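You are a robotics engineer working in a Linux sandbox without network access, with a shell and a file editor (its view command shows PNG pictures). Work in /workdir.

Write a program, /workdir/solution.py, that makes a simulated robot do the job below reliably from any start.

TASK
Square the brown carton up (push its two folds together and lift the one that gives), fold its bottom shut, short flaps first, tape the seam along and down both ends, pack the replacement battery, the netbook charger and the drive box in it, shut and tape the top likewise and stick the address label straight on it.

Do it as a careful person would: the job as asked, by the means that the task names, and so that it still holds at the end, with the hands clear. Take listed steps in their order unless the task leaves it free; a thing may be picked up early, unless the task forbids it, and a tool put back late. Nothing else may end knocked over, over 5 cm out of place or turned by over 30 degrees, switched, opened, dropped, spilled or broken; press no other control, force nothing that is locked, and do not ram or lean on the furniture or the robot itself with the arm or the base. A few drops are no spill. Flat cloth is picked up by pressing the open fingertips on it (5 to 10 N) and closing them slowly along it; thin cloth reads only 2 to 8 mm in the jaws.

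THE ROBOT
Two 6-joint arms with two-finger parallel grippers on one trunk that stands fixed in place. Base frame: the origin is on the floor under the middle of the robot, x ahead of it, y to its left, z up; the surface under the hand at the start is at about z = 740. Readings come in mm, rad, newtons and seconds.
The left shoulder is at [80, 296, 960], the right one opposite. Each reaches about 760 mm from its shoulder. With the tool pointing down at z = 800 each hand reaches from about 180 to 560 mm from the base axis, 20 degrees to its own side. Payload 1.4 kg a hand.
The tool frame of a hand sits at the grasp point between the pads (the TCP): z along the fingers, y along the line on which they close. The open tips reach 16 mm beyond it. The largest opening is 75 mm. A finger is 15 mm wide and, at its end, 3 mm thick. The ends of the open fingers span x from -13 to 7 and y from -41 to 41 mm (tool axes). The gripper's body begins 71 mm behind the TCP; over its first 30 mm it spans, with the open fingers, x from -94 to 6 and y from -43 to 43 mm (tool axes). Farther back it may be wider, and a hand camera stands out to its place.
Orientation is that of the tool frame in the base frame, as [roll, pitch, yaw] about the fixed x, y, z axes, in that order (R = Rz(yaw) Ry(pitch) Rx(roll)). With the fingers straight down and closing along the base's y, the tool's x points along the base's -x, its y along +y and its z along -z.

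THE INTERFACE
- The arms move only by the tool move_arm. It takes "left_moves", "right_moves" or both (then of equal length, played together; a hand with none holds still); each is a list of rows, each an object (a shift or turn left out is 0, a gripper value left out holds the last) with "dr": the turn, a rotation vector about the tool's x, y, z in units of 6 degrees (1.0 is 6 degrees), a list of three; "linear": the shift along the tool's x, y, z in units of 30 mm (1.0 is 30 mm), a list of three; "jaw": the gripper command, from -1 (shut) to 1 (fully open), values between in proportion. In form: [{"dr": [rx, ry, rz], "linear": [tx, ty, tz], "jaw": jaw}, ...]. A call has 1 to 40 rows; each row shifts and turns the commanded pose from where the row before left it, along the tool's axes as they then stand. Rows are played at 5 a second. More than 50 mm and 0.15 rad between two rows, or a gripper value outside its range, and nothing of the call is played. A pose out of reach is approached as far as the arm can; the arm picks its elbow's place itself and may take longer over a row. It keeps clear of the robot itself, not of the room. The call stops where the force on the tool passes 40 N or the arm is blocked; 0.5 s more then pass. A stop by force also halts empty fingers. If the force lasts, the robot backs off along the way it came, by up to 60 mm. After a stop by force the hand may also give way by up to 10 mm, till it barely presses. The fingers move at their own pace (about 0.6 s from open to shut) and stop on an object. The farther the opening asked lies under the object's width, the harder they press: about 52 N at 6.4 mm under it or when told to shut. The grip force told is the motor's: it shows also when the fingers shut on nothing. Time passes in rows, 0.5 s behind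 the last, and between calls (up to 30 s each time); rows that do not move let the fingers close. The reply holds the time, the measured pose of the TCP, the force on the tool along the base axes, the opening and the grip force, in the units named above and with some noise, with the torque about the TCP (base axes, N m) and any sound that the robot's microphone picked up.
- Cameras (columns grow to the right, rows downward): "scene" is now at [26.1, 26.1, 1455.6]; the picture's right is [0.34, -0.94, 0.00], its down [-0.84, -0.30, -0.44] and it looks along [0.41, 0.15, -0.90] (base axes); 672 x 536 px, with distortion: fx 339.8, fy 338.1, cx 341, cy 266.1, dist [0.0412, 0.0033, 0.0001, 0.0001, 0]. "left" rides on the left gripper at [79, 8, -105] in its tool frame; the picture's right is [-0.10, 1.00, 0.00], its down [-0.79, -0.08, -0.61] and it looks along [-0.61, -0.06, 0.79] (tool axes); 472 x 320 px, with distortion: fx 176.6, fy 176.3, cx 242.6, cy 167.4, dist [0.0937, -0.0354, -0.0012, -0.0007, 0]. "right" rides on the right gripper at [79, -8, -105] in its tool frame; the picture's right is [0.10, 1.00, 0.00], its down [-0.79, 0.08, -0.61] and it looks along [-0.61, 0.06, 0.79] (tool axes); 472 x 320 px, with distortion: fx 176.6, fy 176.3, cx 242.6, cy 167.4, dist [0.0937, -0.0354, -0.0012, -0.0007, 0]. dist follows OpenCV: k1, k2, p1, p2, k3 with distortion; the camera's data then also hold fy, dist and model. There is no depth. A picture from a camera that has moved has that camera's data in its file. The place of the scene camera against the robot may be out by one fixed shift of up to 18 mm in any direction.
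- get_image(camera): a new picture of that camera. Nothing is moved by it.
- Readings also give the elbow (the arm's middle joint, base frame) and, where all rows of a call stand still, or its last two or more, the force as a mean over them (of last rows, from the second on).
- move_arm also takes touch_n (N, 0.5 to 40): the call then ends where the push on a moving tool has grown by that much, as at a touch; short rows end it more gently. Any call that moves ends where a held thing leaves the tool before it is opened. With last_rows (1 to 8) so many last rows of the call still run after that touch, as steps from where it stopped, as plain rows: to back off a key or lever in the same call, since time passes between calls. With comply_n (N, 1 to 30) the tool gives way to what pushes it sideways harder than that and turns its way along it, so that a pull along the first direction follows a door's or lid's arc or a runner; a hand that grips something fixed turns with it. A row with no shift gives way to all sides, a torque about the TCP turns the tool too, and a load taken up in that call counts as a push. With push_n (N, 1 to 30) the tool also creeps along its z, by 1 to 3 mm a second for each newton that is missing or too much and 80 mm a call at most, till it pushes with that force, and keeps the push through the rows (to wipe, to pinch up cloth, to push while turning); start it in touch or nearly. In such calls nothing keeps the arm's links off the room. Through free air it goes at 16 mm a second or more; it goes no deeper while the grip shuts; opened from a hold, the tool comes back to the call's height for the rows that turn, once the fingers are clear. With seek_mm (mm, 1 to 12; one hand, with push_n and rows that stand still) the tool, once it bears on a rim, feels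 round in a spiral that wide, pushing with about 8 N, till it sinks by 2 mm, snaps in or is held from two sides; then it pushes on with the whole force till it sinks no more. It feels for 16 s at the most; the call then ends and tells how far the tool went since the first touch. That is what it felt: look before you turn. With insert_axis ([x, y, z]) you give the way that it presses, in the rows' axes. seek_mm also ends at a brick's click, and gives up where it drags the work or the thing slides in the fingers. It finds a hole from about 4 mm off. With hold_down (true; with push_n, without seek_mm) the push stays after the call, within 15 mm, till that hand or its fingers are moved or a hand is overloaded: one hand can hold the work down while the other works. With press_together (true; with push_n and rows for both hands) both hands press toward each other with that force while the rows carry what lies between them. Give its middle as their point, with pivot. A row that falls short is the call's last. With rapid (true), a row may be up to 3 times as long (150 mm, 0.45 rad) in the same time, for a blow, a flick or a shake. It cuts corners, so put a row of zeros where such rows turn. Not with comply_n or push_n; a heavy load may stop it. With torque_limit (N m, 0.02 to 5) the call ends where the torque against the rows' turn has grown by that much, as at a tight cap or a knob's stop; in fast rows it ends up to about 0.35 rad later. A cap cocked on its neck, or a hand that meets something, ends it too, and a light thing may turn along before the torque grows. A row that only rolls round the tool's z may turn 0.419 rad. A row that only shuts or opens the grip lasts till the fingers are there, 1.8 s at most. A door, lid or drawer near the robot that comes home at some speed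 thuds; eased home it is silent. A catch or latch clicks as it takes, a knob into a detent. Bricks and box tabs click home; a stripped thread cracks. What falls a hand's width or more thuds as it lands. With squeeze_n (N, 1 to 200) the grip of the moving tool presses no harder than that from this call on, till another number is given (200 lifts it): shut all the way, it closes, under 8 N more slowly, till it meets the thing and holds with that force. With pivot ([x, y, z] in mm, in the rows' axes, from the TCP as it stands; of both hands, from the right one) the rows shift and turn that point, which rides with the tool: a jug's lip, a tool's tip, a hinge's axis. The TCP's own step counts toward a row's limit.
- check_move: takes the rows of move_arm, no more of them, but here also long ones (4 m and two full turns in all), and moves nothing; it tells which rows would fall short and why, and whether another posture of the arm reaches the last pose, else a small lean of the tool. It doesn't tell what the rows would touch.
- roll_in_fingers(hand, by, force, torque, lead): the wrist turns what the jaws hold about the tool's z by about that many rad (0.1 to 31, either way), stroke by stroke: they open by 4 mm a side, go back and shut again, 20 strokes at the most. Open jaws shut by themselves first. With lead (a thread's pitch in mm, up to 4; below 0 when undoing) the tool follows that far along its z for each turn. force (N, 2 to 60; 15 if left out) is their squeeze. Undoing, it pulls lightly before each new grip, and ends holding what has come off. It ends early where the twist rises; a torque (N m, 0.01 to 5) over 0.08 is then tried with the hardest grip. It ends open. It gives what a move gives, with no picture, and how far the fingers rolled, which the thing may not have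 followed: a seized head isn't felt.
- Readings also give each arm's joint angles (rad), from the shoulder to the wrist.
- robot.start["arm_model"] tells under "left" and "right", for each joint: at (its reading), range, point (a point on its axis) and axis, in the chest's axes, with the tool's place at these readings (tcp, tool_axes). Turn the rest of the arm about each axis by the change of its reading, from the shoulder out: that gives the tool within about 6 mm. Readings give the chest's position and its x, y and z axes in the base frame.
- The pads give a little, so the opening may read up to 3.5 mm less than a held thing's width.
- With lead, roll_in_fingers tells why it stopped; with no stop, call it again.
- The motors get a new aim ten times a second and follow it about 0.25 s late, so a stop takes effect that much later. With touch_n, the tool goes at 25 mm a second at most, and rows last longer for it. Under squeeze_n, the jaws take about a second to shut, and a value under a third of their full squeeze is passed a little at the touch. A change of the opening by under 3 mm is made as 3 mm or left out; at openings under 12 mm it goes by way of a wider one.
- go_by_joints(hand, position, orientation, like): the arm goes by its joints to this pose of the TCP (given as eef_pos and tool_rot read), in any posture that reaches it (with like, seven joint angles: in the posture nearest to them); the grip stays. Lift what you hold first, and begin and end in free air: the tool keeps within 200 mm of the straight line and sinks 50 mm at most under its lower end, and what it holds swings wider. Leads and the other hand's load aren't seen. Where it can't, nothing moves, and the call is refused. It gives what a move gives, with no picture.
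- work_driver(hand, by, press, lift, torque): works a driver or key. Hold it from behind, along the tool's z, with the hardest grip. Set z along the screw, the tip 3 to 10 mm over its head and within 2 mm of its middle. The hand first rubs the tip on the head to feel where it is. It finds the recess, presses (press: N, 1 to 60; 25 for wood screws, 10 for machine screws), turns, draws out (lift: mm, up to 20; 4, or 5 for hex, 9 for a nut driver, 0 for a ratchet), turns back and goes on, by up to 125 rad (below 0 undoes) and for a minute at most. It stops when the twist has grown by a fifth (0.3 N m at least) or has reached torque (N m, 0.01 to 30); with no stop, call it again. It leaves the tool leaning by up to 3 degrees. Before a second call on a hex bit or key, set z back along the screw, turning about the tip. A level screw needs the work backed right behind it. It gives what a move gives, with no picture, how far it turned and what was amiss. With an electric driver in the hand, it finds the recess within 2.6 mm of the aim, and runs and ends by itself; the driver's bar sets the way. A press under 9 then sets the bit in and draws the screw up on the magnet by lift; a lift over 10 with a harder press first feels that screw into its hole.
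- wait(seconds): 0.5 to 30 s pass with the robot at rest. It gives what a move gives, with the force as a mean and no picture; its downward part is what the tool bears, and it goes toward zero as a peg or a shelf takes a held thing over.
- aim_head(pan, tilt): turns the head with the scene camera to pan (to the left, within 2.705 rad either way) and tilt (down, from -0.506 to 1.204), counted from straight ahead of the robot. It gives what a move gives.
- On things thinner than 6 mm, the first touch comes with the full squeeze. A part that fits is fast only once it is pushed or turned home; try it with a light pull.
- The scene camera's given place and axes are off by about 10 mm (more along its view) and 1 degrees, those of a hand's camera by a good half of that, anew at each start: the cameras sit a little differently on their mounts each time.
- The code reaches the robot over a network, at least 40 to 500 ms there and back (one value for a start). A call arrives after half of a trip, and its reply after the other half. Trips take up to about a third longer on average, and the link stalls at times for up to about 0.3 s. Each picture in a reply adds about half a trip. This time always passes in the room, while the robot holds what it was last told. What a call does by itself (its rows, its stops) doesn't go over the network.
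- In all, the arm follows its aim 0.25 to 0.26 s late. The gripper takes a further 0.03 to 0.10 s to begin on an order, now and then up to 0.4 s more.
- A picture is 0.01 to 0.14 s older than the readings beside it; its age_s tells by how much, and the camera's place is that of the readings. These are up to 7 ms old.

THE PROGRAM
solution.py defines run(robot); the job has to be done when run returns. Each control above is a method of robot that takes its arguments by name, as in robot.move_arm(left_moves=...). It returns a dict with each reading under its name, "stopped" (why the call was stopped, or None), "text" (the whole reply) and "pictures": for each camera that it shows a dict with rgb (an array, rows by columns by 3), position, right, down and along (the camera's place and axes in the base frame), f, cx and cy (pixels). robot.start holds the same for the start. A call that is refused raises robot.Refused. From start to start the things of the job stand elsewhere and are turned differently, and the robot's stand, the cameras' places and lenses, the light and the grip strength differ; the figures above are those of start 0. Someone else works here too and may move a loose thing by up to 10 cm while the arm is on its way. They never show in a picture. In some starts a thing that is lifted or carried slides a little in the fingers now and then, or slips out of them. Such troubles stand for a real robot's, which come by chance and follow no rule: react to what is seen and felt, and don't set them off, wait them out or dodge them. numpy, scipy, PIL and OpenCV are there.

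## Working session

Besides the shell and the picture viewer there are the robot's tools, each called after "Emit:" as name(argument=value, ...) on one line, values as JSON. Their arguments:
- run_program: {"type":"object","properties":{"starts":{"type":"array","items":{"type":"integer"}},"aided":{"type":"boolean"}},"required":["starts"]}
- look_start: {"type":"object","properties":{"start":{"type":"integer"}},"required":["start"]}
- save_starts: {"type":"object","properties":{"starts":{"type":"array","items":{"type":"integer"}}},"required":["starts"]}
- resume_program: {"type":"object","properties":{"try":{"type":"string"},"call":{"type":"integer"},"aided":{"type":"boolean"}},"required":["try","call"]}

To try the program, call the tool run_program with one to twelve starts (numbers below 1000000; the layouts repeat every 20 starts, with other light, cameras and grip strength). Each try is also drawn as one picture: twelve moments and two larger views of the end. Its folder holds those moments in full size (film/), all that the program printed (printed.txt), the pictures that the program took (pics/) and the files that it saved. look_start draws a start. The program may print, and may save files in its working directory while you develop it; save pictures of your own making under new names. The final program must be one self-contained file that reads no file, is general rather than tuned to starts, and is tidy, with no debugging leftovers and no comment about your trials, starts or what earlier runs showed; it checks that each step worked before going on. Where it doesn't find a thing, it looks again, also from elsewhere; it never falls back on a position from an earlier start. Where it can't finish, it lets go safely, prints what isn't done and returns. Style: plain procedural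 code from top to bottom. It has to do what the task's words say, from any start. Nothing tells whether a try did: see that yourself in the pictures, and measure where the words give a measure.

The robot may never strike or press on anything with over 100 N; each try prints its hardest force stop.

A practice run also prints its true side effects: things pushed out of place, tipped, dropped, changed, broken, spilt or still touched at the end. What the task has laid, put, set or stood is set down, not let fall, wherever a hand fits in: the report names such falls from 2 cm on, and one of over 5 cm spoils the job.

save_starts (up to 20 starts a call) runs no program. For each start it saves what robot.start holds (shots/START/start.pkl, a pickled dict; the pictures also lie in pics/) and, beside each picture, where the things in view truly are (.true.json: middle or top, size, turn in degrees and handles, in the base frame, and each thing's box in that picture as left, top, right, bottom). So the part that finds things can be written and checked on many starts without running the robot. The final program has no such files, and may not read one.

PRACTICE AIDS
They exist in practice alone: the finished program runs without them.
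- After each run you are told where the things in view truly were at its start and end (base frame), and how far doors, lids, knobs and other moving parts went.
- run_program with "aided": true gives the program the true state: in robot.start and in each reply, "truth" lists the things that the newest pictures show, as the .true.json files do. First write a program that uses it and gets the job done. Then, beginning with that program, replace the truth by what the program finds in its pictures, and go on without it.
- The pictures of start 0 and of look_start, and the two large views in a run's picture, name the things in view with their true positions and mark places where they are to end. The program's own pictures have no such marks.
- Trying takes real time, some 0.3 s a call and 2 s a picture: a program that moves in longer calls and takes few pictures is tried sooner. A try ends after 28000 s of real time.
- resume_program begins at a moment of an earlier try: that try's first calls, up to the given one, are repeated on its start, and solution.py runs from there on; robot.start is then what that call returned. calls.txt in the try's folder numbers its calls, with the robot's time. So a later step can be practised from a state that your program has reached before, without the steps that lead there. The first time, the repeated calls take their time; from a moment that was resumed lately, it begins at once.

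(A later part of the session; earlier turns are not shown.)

View /workdir/tmp/m1.png

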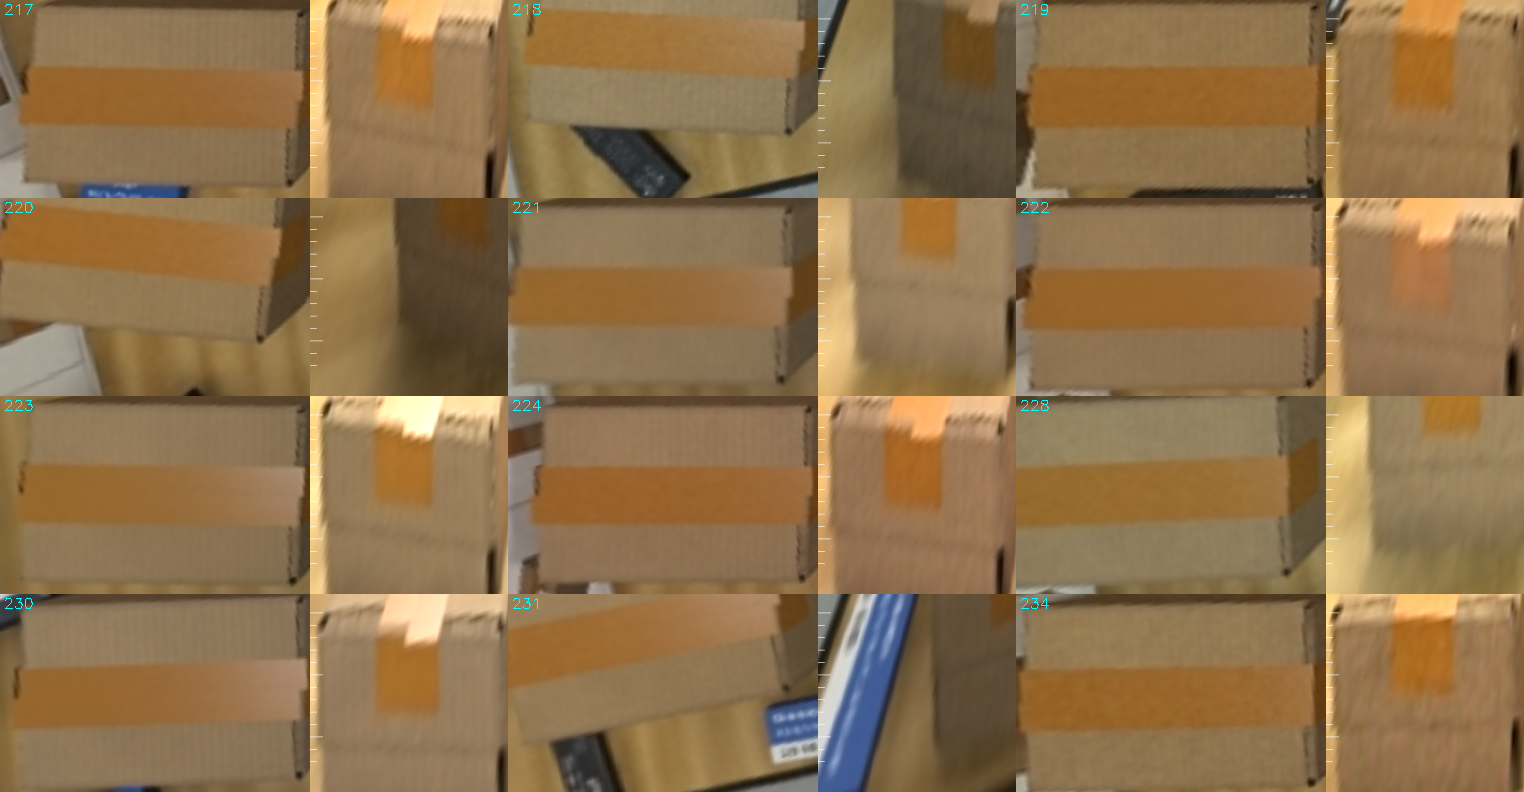

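View /workdir/tmp/m2.png

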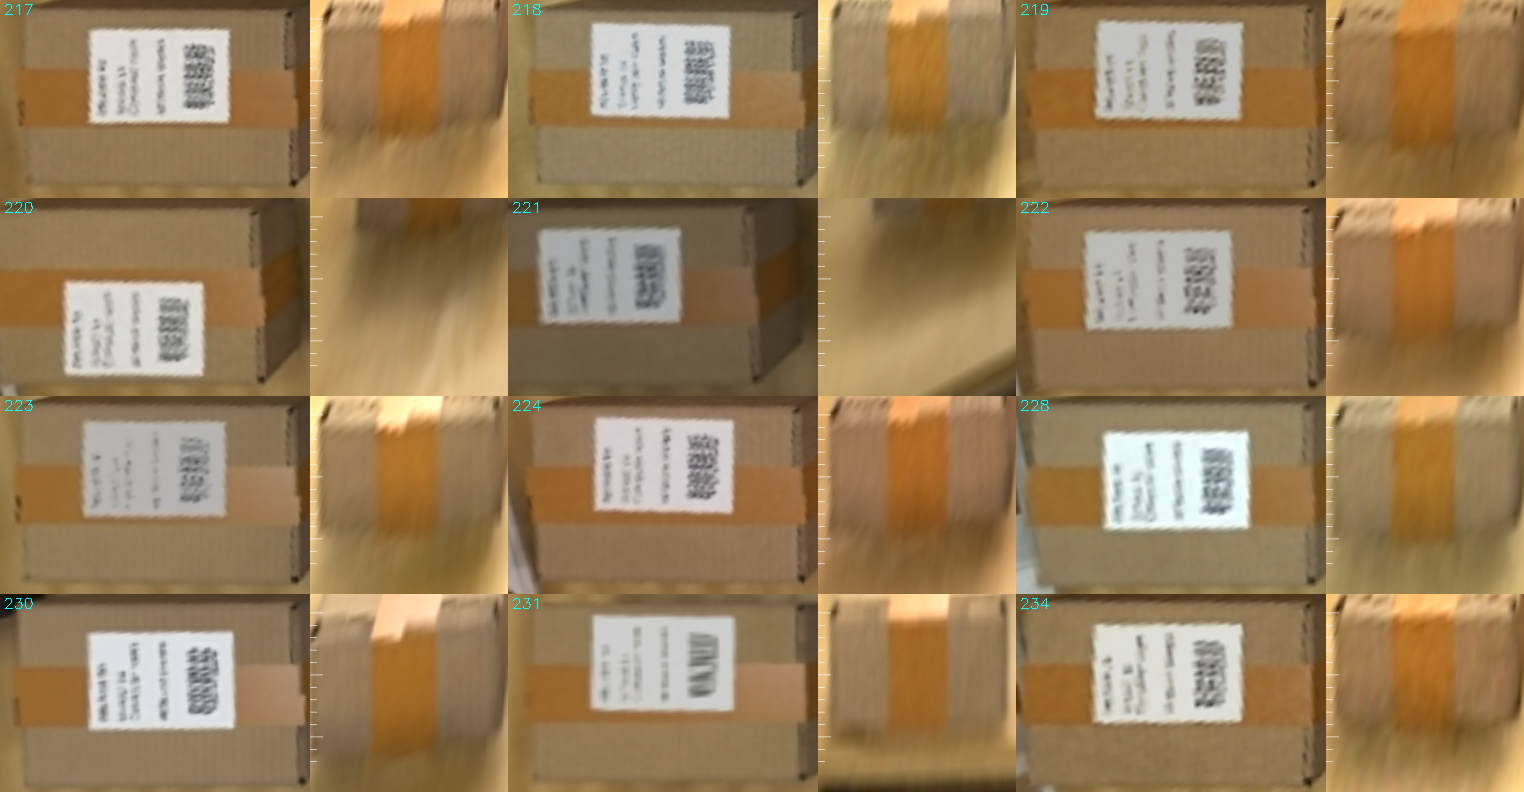

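View /workdir/tmp/m3.png

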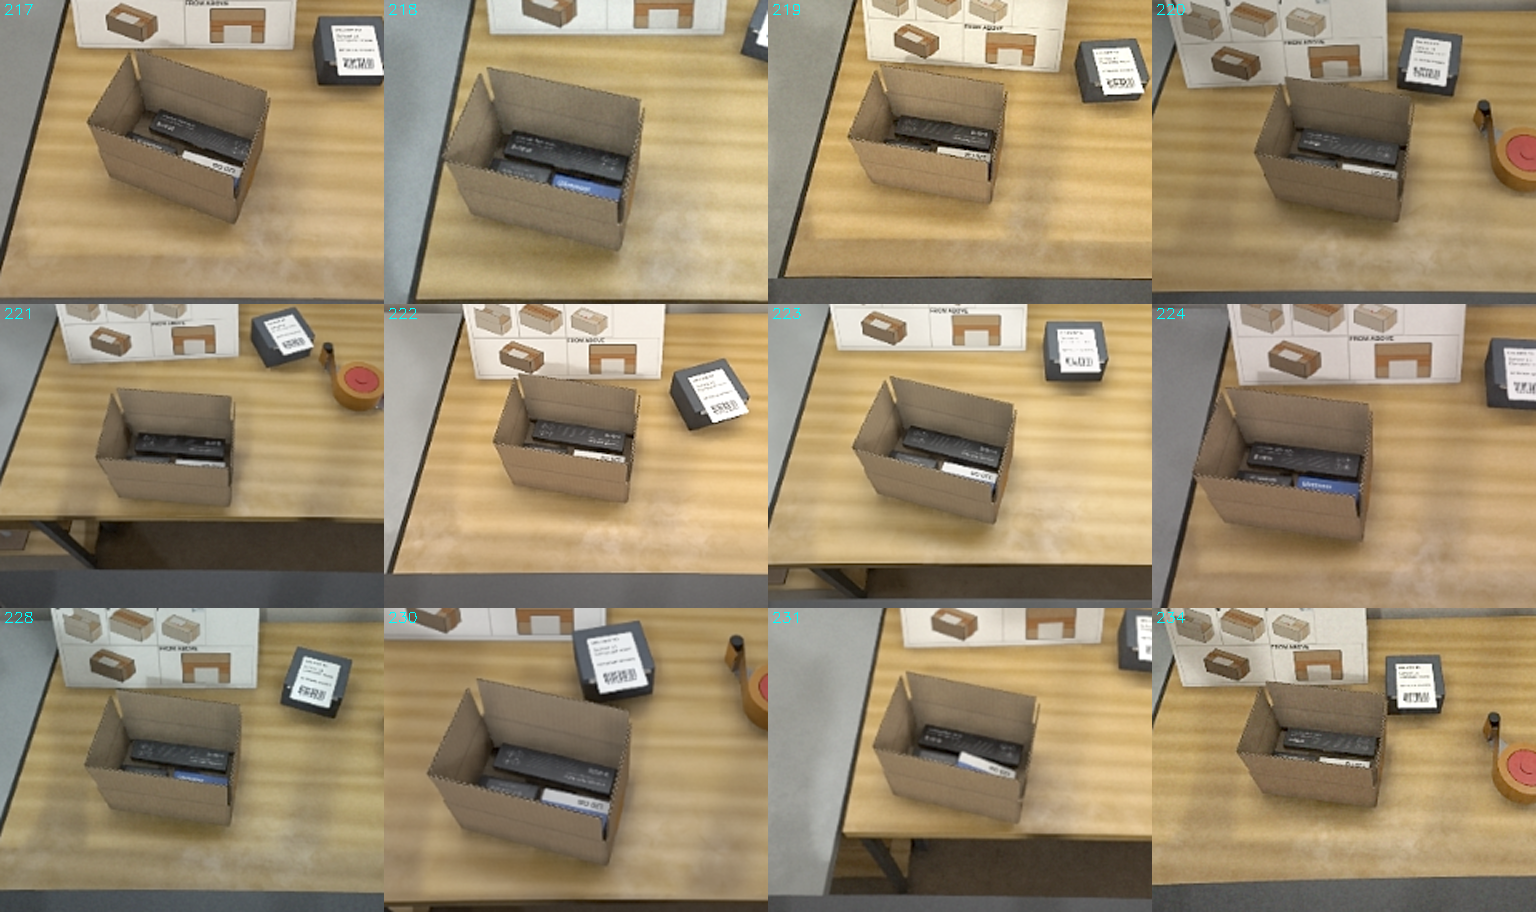

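View /workdir/runs/111_start231/film.png

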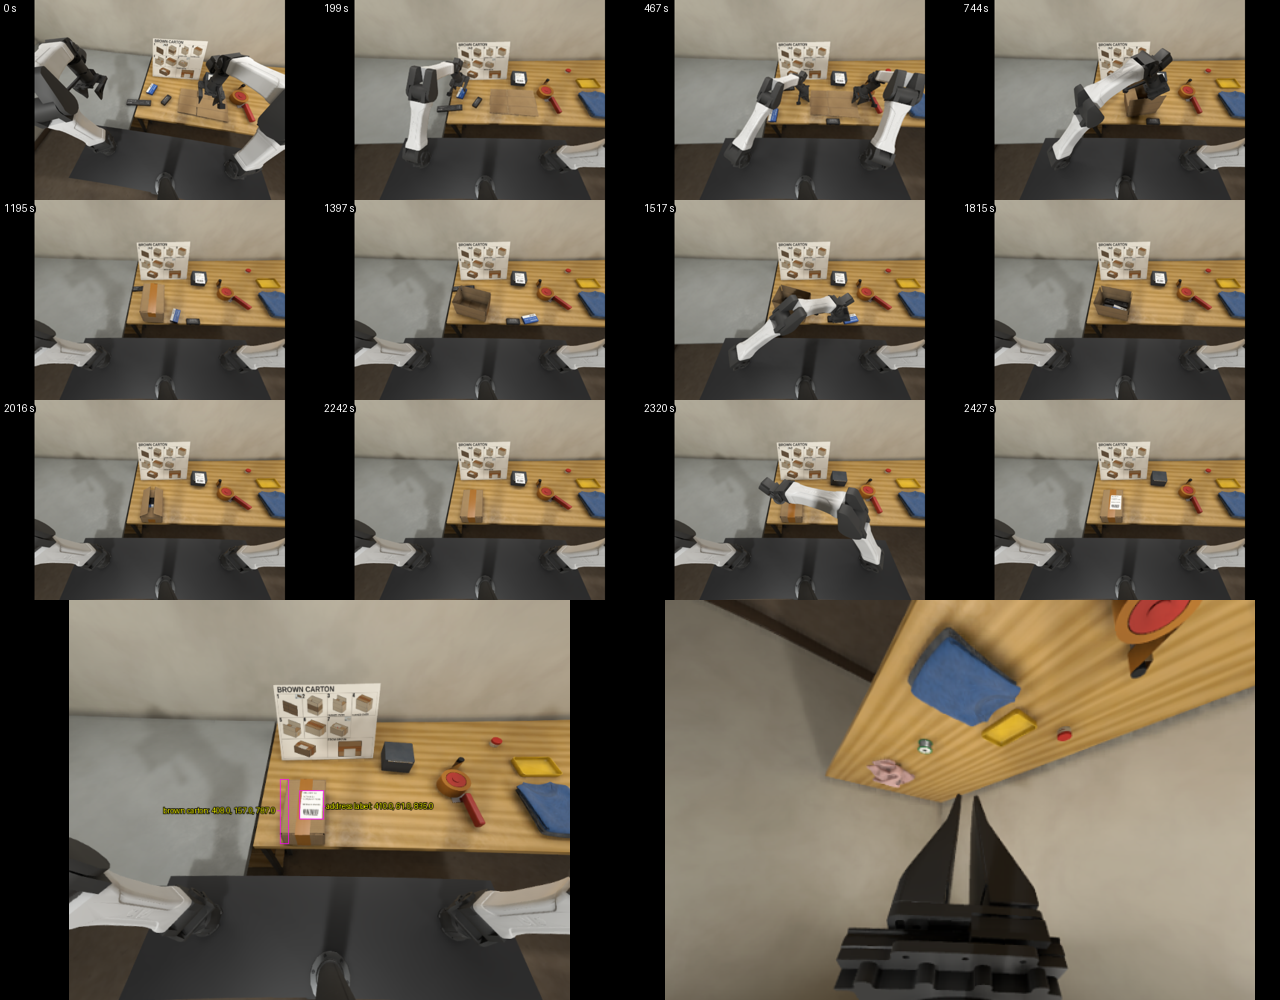

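View /workdir/runs/111_start221/film.png

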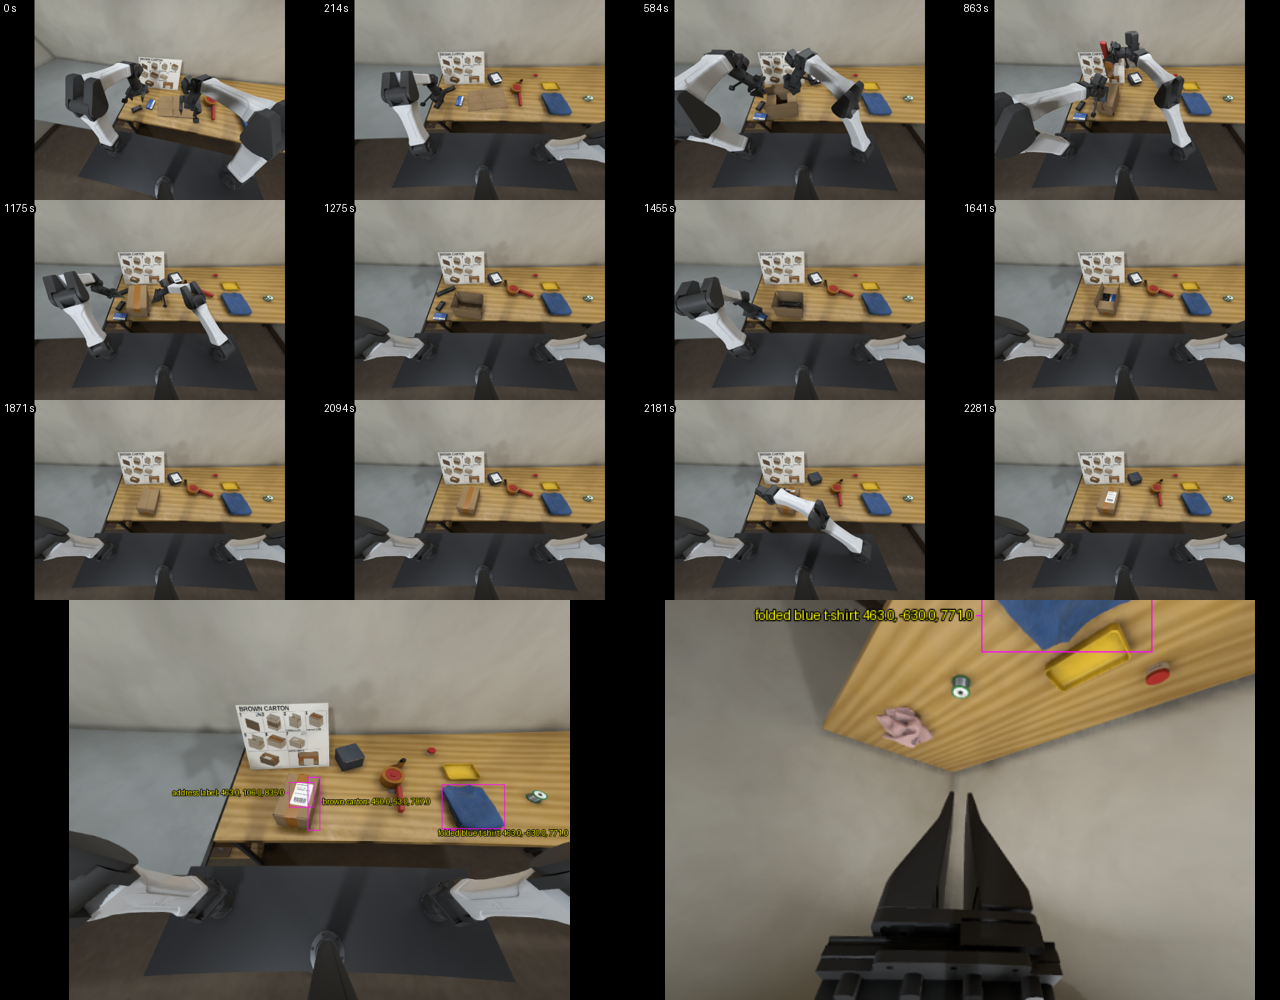

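```bash
cd /workdir && cat t97.py | head -40; ls runs/111_start231/pics | tr '\n' ' ' | cut -c1-3000; echo; grep -n "does not get past" -B25 -A25 src/pack.py | head -120
```

```text
"""t97.py RUN_START lo hi out: crops of the scene pictures round the work place"""
import sys,glob,cv2,numpy as np
def crops(d,lo,hi):
    out=[]
    for f in sorted(glob.glob(f'runs/{d}/pics/*_scene.png'),key=lambda f:int(f.split('/')[-1][:-10])):
        n=int(f.split('/')[-1][:-10])
        if lo<=n<=hi:
            im=cv2.resize(cv2.imread(f)[190:370,200:420],None,fx=1.7,fy=1.7,interpolation=cv2.INTER_CUBIC); cv2.putText(im,f'{d[-3:]} {n}',(3,14),0,.5,(255,255,0)); out.append(im)
    return out
a=sys.argv[2:]; ims=[im for i in range(0,len(a),3) for im in crops(a[i],int(a[i+1]),int(a[i+2]))]
while len(ims)%5: ims.append(ims[0]*0)
cv2.imwrite(sys.argv[1],np.vstack([np.hstack(ims[i:i+5]) for i in range(0,len(ims),5)]))
000_left.json 000_left.png 000_right.json 000_right.png 000_scene.json 000_scene.png 006_scene.json 006_scene.png 010_left.json 010_left.png 014_left.json 014_left.png 018_left.json 018_left.png 021_left.json 021_left.png 025_left.json 025_left.png 029_left.json 029_left.png 034_left.json 034_left.png 038_left.json 038_left.png 042_left.json 042_left.png 048_right.json 048_right.png 052_right.json 052_right.png 056_right.json 056_right.png 059_right.json 059_right.png 063_right.json 063_right.png 067_right.json 067_right.png 071_right.json 071_right.png 075_right.json 075_right.png 078_right.json 078_right.png 083_scene.json 083_scene.png 086_scene.json 086_scene.png 094_left.json 094_left.png 102_left.json 102_left.png 1041_right.json 1041_right.png 1050_right.json 1050_right.png 1053_scene.json 1053_scene.png 1055_scene.json 1055_scene.png 1060_right.json 1060_right.png 1067_right.json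 1067_right.png 1075_right.json 1075_right.png 1078_scene.json 1078_scene.png 1085_right.json 1085_right.png 1095_scene.json 1095_scene.png 111_left.json 111_left.png 1140_scene.json 1140_scene.png 1142_scene.json 1142_scene.png 120_left.json 120_left.png 128_left.json 128_left.png 137_left.json 137_left.png 144_right.json 144_right.png 152_right.json 152_right.png 160_right.json 160_right.png 170_left.json 170_left.png 174_scene.json 174_scene.png 182_left.json 182_left.png 190_left.json 190_left.png 197_left.json 197_left.png 201_scene.json 201_scene.png 213_right.json 213_right.png 222_right.json 222_right.png 232_right.json 232_right.png 268_scene.json 268_scene.png 270_scene.json 270_scene.png 275_scene.json 275_scene.png 292_scene.json 292_scene.png 294_scene.json 294_scene.png 300_scene.json 300_scene.png 309_scene.json 309_scene.png 313_scene.json 313_scene.png 323_scene.json 323_scene.png 331_scene.json 331_scene.png 355_scene.json 355_scene.png 363_scene.json 363_scene.png 376_scene.json 376_scene.png 384_scene.json 384_scene.png 434_scene.json 434_scene.png 439_right.json 439_right.png 446_right.json 446_right.png 455_right.json 455_right.png 458_scene.json 458_scene.png 461_right.json 461_right.png 471_scene.json 471_scene.png 477_right.json 477_right.png 479_left.json 479_left.png 481_scene.json 481_scene.png 531_right.json 531_right.png 539_right.json 539_right.png 542_scene.json 542_scene.png 544_scene.json 544_scene.png 549_left.json 549_left.png 558_left.json 558_left.png 566_left.json 566_left.png 576_right.json 576_right.png 583_right.json 583_right.png 591_right.json 591_right.png 596_scene.json 596_scene.png 606_scene.json 606_scene.png 617_scene.json 617_scene.png 633_scene.json 633_scene.png 635_scene.json 635_scene.png 637_scene.json 637_scene.png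 643_scene.json 643_scene.png 658_scene.json 658_scene.png 660_scene.json 660_scene.png 665_left.json 665_left.png 672_scene.json 672_scene.png 678_left.json 678_left.png 713_left.json 713_left.png 720_scene.json 720_scene.png 725_left.json 725_left.png 745_right.json 745_right.png 752_right.json 7

81-    If they come down on it, they start from farther off."""
82-    wrist = pose[0] + pose[1] @ vec(-44, 0, -167)
83-    *starts, end = [(wrist + swing @ (pose[0] - wrist) + Z * 3, swing @ pose[1]) for swing in turn(np.cross(Z, way), vec(15, 21, 2.5))]
84-    set_jaw(arm, 0)
85-    for start in starts:
86-        if start is not starts[0]:
87-            go(arm, *raised(arm.goal, 30), step=6, learn=False)
88-        go(arm, *raised(start, 30), step=6)
89-        settle(arm)
90-        go(arm, *start, step=6, learn=False)
91-        if pose_of(arm)[0][2] < start[0][2] + 8:
92-            break
93-    press(arm, line(start, end, 4) + [end] * 2, way * 2)
94-    press(arm, line(end, raised(starts[0], 25), 6), np.zeros(3))
95-
96-
97-def sink(arm, poses, inward, step):
98-    """Lower the hand between the flaps to the first of some poses. Where it meets a flap's edge, all are shifted inward."""
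99-    bias = arm.bias
100-    for _ in range(4):
101-        if not go(arm, *poses[0], step=step) and pose_of(arm)[0][2] < poses[0][0][2] + 14:
102-            settle(arm)
103-            return poses[1:]
104-        arm.bias, poses = bias, [(p + inward, R) for p, R in poses]
105-        let_off(arm, Z * 30)
106:    raise Trouble("the hand does not get past the carton's flaps")
107-
108-
109-def pack_item(name, slot):
110-    """Put an item in its slot, or first where the hand can take it for that. A packed item no longer counts among the things."""
111-    carton, way = things["carton"], laying(name, slot)
112-    scores = {side: packing_score(arm, carton.state[None, :3], name, way)[0] for side, arm in bot.arms.items()}
113-    reachable = {side: scores[side] + np.minimum(grip_ease(arm, name, things[name].state[None], way[0])[0] - 6, 0) * 2
114-                 for side, arm in bot.arms.items()}
115-    arm = bot.arms[max(SIDES, key=lambda side: reachable[side].max())]
116-    enough = min(scores["left"].max() - 1.5, 6)
117-    if reachable[arm.side].max() < enough:
118-        move_item(name, swept(carton.state, carton.state, (130, 100, 30)), picked(way[0], scores["left"] > enough), items_after(name))
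119-        return
120-    grip, laid = (picked(poses, reachable[arm.side].argmax()) for poses in way[:2])
121-    park(other(arm))
122-    if not take_item(arm, name, grip):
123-        return
124-    go(arm, *raised(arm.goal, 45), step=10)
125-    locate("carton")
126-    reach_to(arm, entering(arm, carton.state[:3], name, laid, arm.held.grip)[0])
127-    grip = grip_seen(arm, name, arm.held.grip, (arm.side,))
128-    above, inside, end = entering(arm, carton.state[:3], name, laid, grip)
129-    axes = frame_of(carton.state)[1]
130-    outward = axes[:, :2] @ np.sign(slot)
131-    go(arm, *above, step=8)
```

```bash
cd /workdir && export OMP_NUM_THREADS=1 OPENBLAS_NUM_THREADS=1 && ls runs/111_start231/pics/*_scene.png | sed 's/.*\///;s/_scene.png//' | sort -n | tr '\n' ' '; python t97.py tmp/a231.png 111_start231 655 960; head -5 runs/111_start231/calls.txt; sed -n 128,215p src/pack.py
```

```text
000 006 083 086 174 201 268 270 275 292 294 300 309 313 323 331 355 363 376 384 434 458 471 481 542 544 596 606 617 633 635 637 643 658 660 672 720 774 806 808 824 853 862 887 893 906 914 961 978 991 1053 1055 1078 1095 1140 1142 1 3.4 s move_arm
2 9.1 s move_arm
3 10.2 s aim_head
4 11.3 s wait
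5 11.4 s get_image
    above, inside, end = entering(arm, carton.state[:3], name, laid, grip)
    axes = frame_of(carton.state)[1]
    outward = axes[:, :2] @ np.sign(slot)
    go(arm, *above, step=8)
    inside, end = sink(arm, [inside, inside, end], -5 * outward, 9)
    for _ in range(3):
        end, = sink(arm, [raised(end, 26), end], -5 * outward, 6)
        if not go(arm, *raised(end, 2), step=6, learn=False) and lag(arm) < 9:
            break
        end = end[0] + 4 * outward, end[1]
    set_down(arm, end, 2 * MODELS[name][0][2][1] + 11)
    to_wall = axes[:, 1] * np.sign(slot[1])
    go(arm, end[0] + Z * 32 + to_wall * 2, step=5, learn=False)
    settle(arm, within=4)
    if name == "battery":
        snug(arm, end, to_wall)
    go(arm, *inside, step=8)
    go(arm, *above, step=12)


def reaching_ease(name, without=()):
    return max(grip_ease(arm, name, things[name].state[None], item_grips(name), without).max() for arm in bot.arms.values())


def make_way(name):
    """Draw the open carton aside where it bars the way to an item, and lay the item in a better place."""
    carton = things["carton"]
    now, free = carton.state.copy(), min(reaching_ease(name, ("carton",)), 10)
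    states, footprint = now[:3] + grid_of((-40, 0, 40), range(-240, 241, 30), (0,)), balls_of([part(Z * 40, (113, 73, 40), CARD)])
    states = states[np.minimum(room_for(states, footprint)[0], on_table(placed_balls(states, footprint)).min(1)) > 12]
    scores = []
    for state in states:
        carton.state[:3] = state
        scores.append(min(reaching_ease(name), free) - apart(state, now) / 40)
    carton.state = now
    drag(states[np.argmax(scores)])
    move_item(name, swept(bot.packing, bot.packing, (130, 100, 30)))


def pack():
    carton = things["carton"]
    for name, slot in SLOTS.items():
        for _ in range(6):
            if name not in things:
                break
            if reaching_ease(name) < min(reaching_ease(name, ("carton",)) - 5, 2):
                make_way(name)
            if packing_plan(carton.state[None, :3])[0][0] < 3:
                drag(packing_place())
            if all(item in things for item in ITEMS):
                bot.mirror = packing_plan(carton.state[None, :3])[1][0]
            pack_item(name, slot * bot.mirror)
        if name in things:
            raise Trouble("the %s could not be packed" % name)
```

View /workdir/tmp/a231.png

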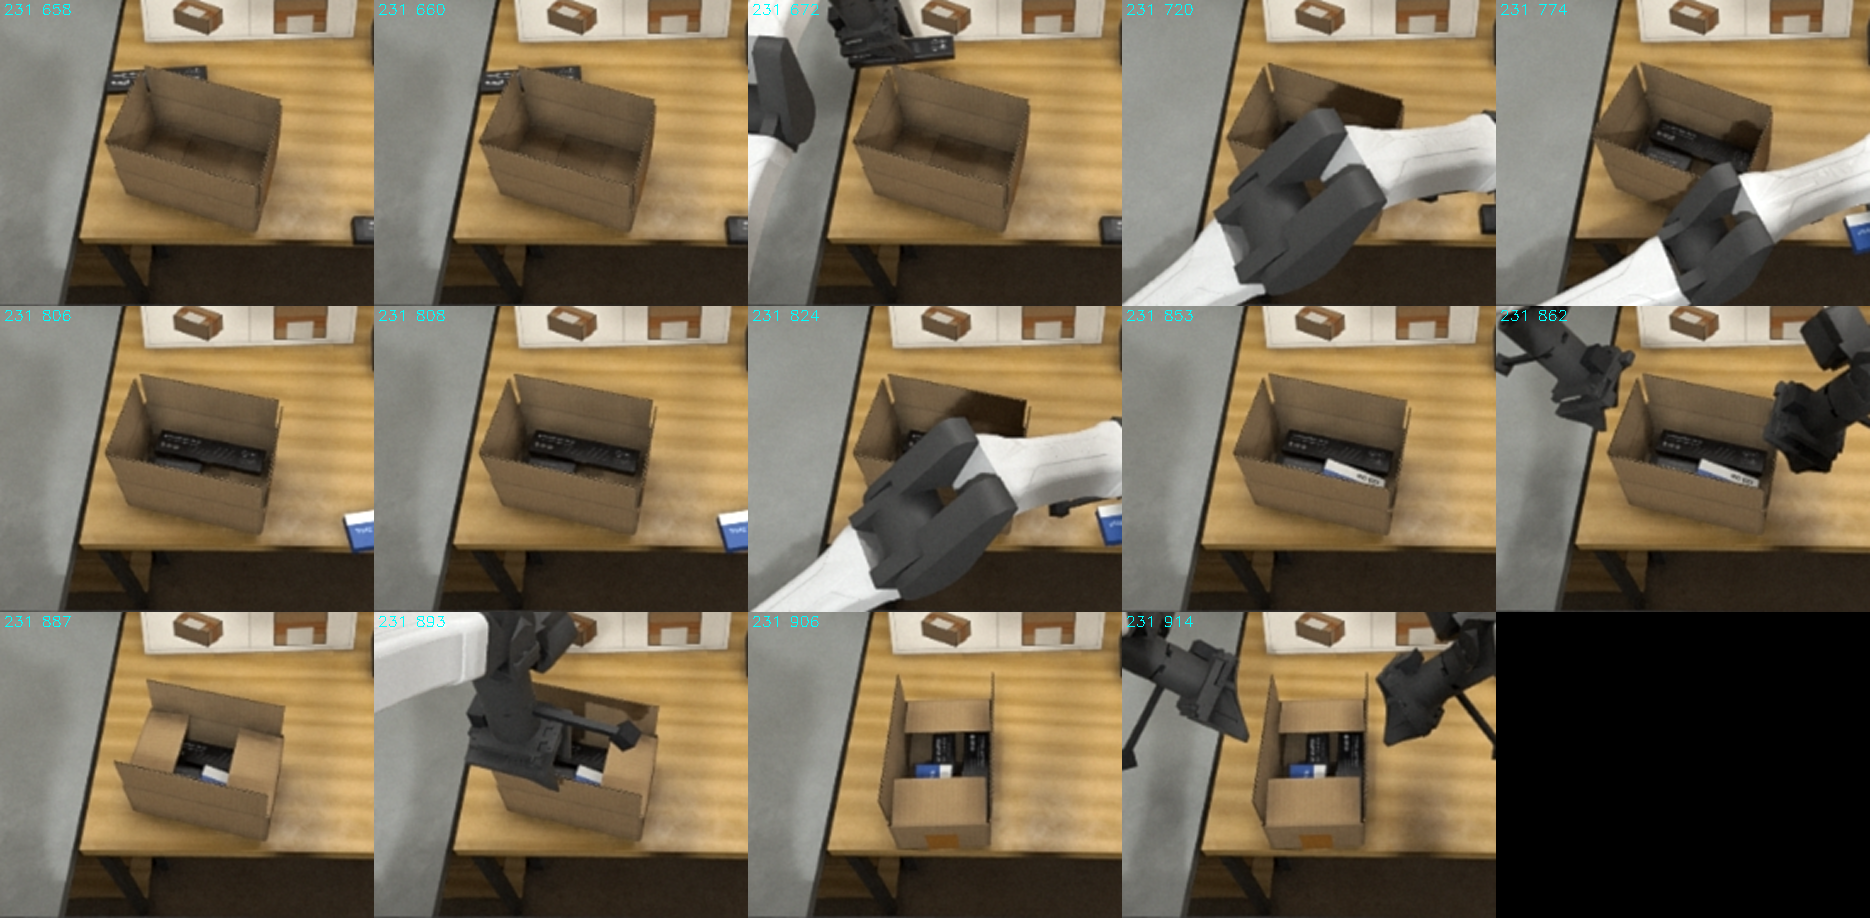

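```bash
cd /workdir && cmp solution.py runs/111_start231/solution.py && echo "same as the tried file"; grep -nE "^(import|from) " solution.py; grep -nE "open\(|truth|pickle|imwrite|imread|\.save\(|np\.load|TODO|DEBUG|debug" solution.py | grep -v "open_" ; grep -n "print(" solution.py; grep -niE "#.*(trial|start [0-9]|run [0-9]|earlier run)" solution.py; sed -n 1,14p solution.py; tail -45 solution.py
```

```text
same as the tried file
7:from contextlib import suppress
8:from itertools import product
9:from types import SimpleNamespace
11:import cv2
12:import numpy as np
13:from scipy.ndimage import maximum_filter1d
14:from scipy.spatial.transform import Rotation as Rot
2973:            print("Trouble:", fault)
2986:            print("Not done:", "; ".join(name for name, _ in STEPS[k:]))
2988:    print("The carton is packed, taped and labelled.")
"""Square a flat carton up, shut and tape its bottom, pack three things in it, shut and tape its top and label it.

The things are found by fitting box models to the edges in the cameras' pictures, which also calibrates cameras and arms.
Every place and grip is chosen by its ease: the clearance and joint room that a model of the arms gives it.
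The steps of the job are listed in STEPS, at the end."""

from contextlib import suppress
from itertools import product
from types import SimpleNamespace

import cv2
import numpy as np
from scipy.ndimage import maximum_filter1d
from scipy.spatial.transform import Rotation as Rot


def let_go():
    """Bring both hands clear, after putting what they hold back where it came from."""
    for arm in bot.arms.values():
        arm.point = TIP
        if not len(arm.holds) and arm.jaw < 5 and 0.5 < arm.width < 9:
            set_jaw(arm, 20)
        here = pose_of(arm)
        if gaps(body(arm, arm.q)).min() < 20:
            let_off(arm, Z * 35 - here[1][:, 2] * 25)
    for arm in sorted(bot.arms.values(), key=lambda arm: bool(arm.held)):
        if arm.held:
            put_down(arm, arm.held.state)
        park(arm)


def attempt(step):
    """Do a step, from a fresh look at the table, and try it again if it goes wrong. Tells whether it is done."""
    faults = Trouble, bot.robot.Refused, ValueError         # the last comes from a search that is left with no choice
    for _ in range(5):
        try:
            if any(arm.held for arm in bot.arms.values()):
                let_go()
            if step is not survey:
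                look_round()
            step()
            return True
        except faults as fault:
            print("Trouble:", fault)
        with suppress(*faults):
            let_go()
    if step is apply_label and label_in_hand():
        with suppress(*faults):
            return_label()
    return False


def run(robot):
    connect(robot)
    for k, (_, step) in enumerate(STEPS):
        if not attempt(step):
            print("Not done:", "; ".join(name for name, _ in STEPS[k:]))
            return
    print("The carton is packed, taped and labelled.")
```

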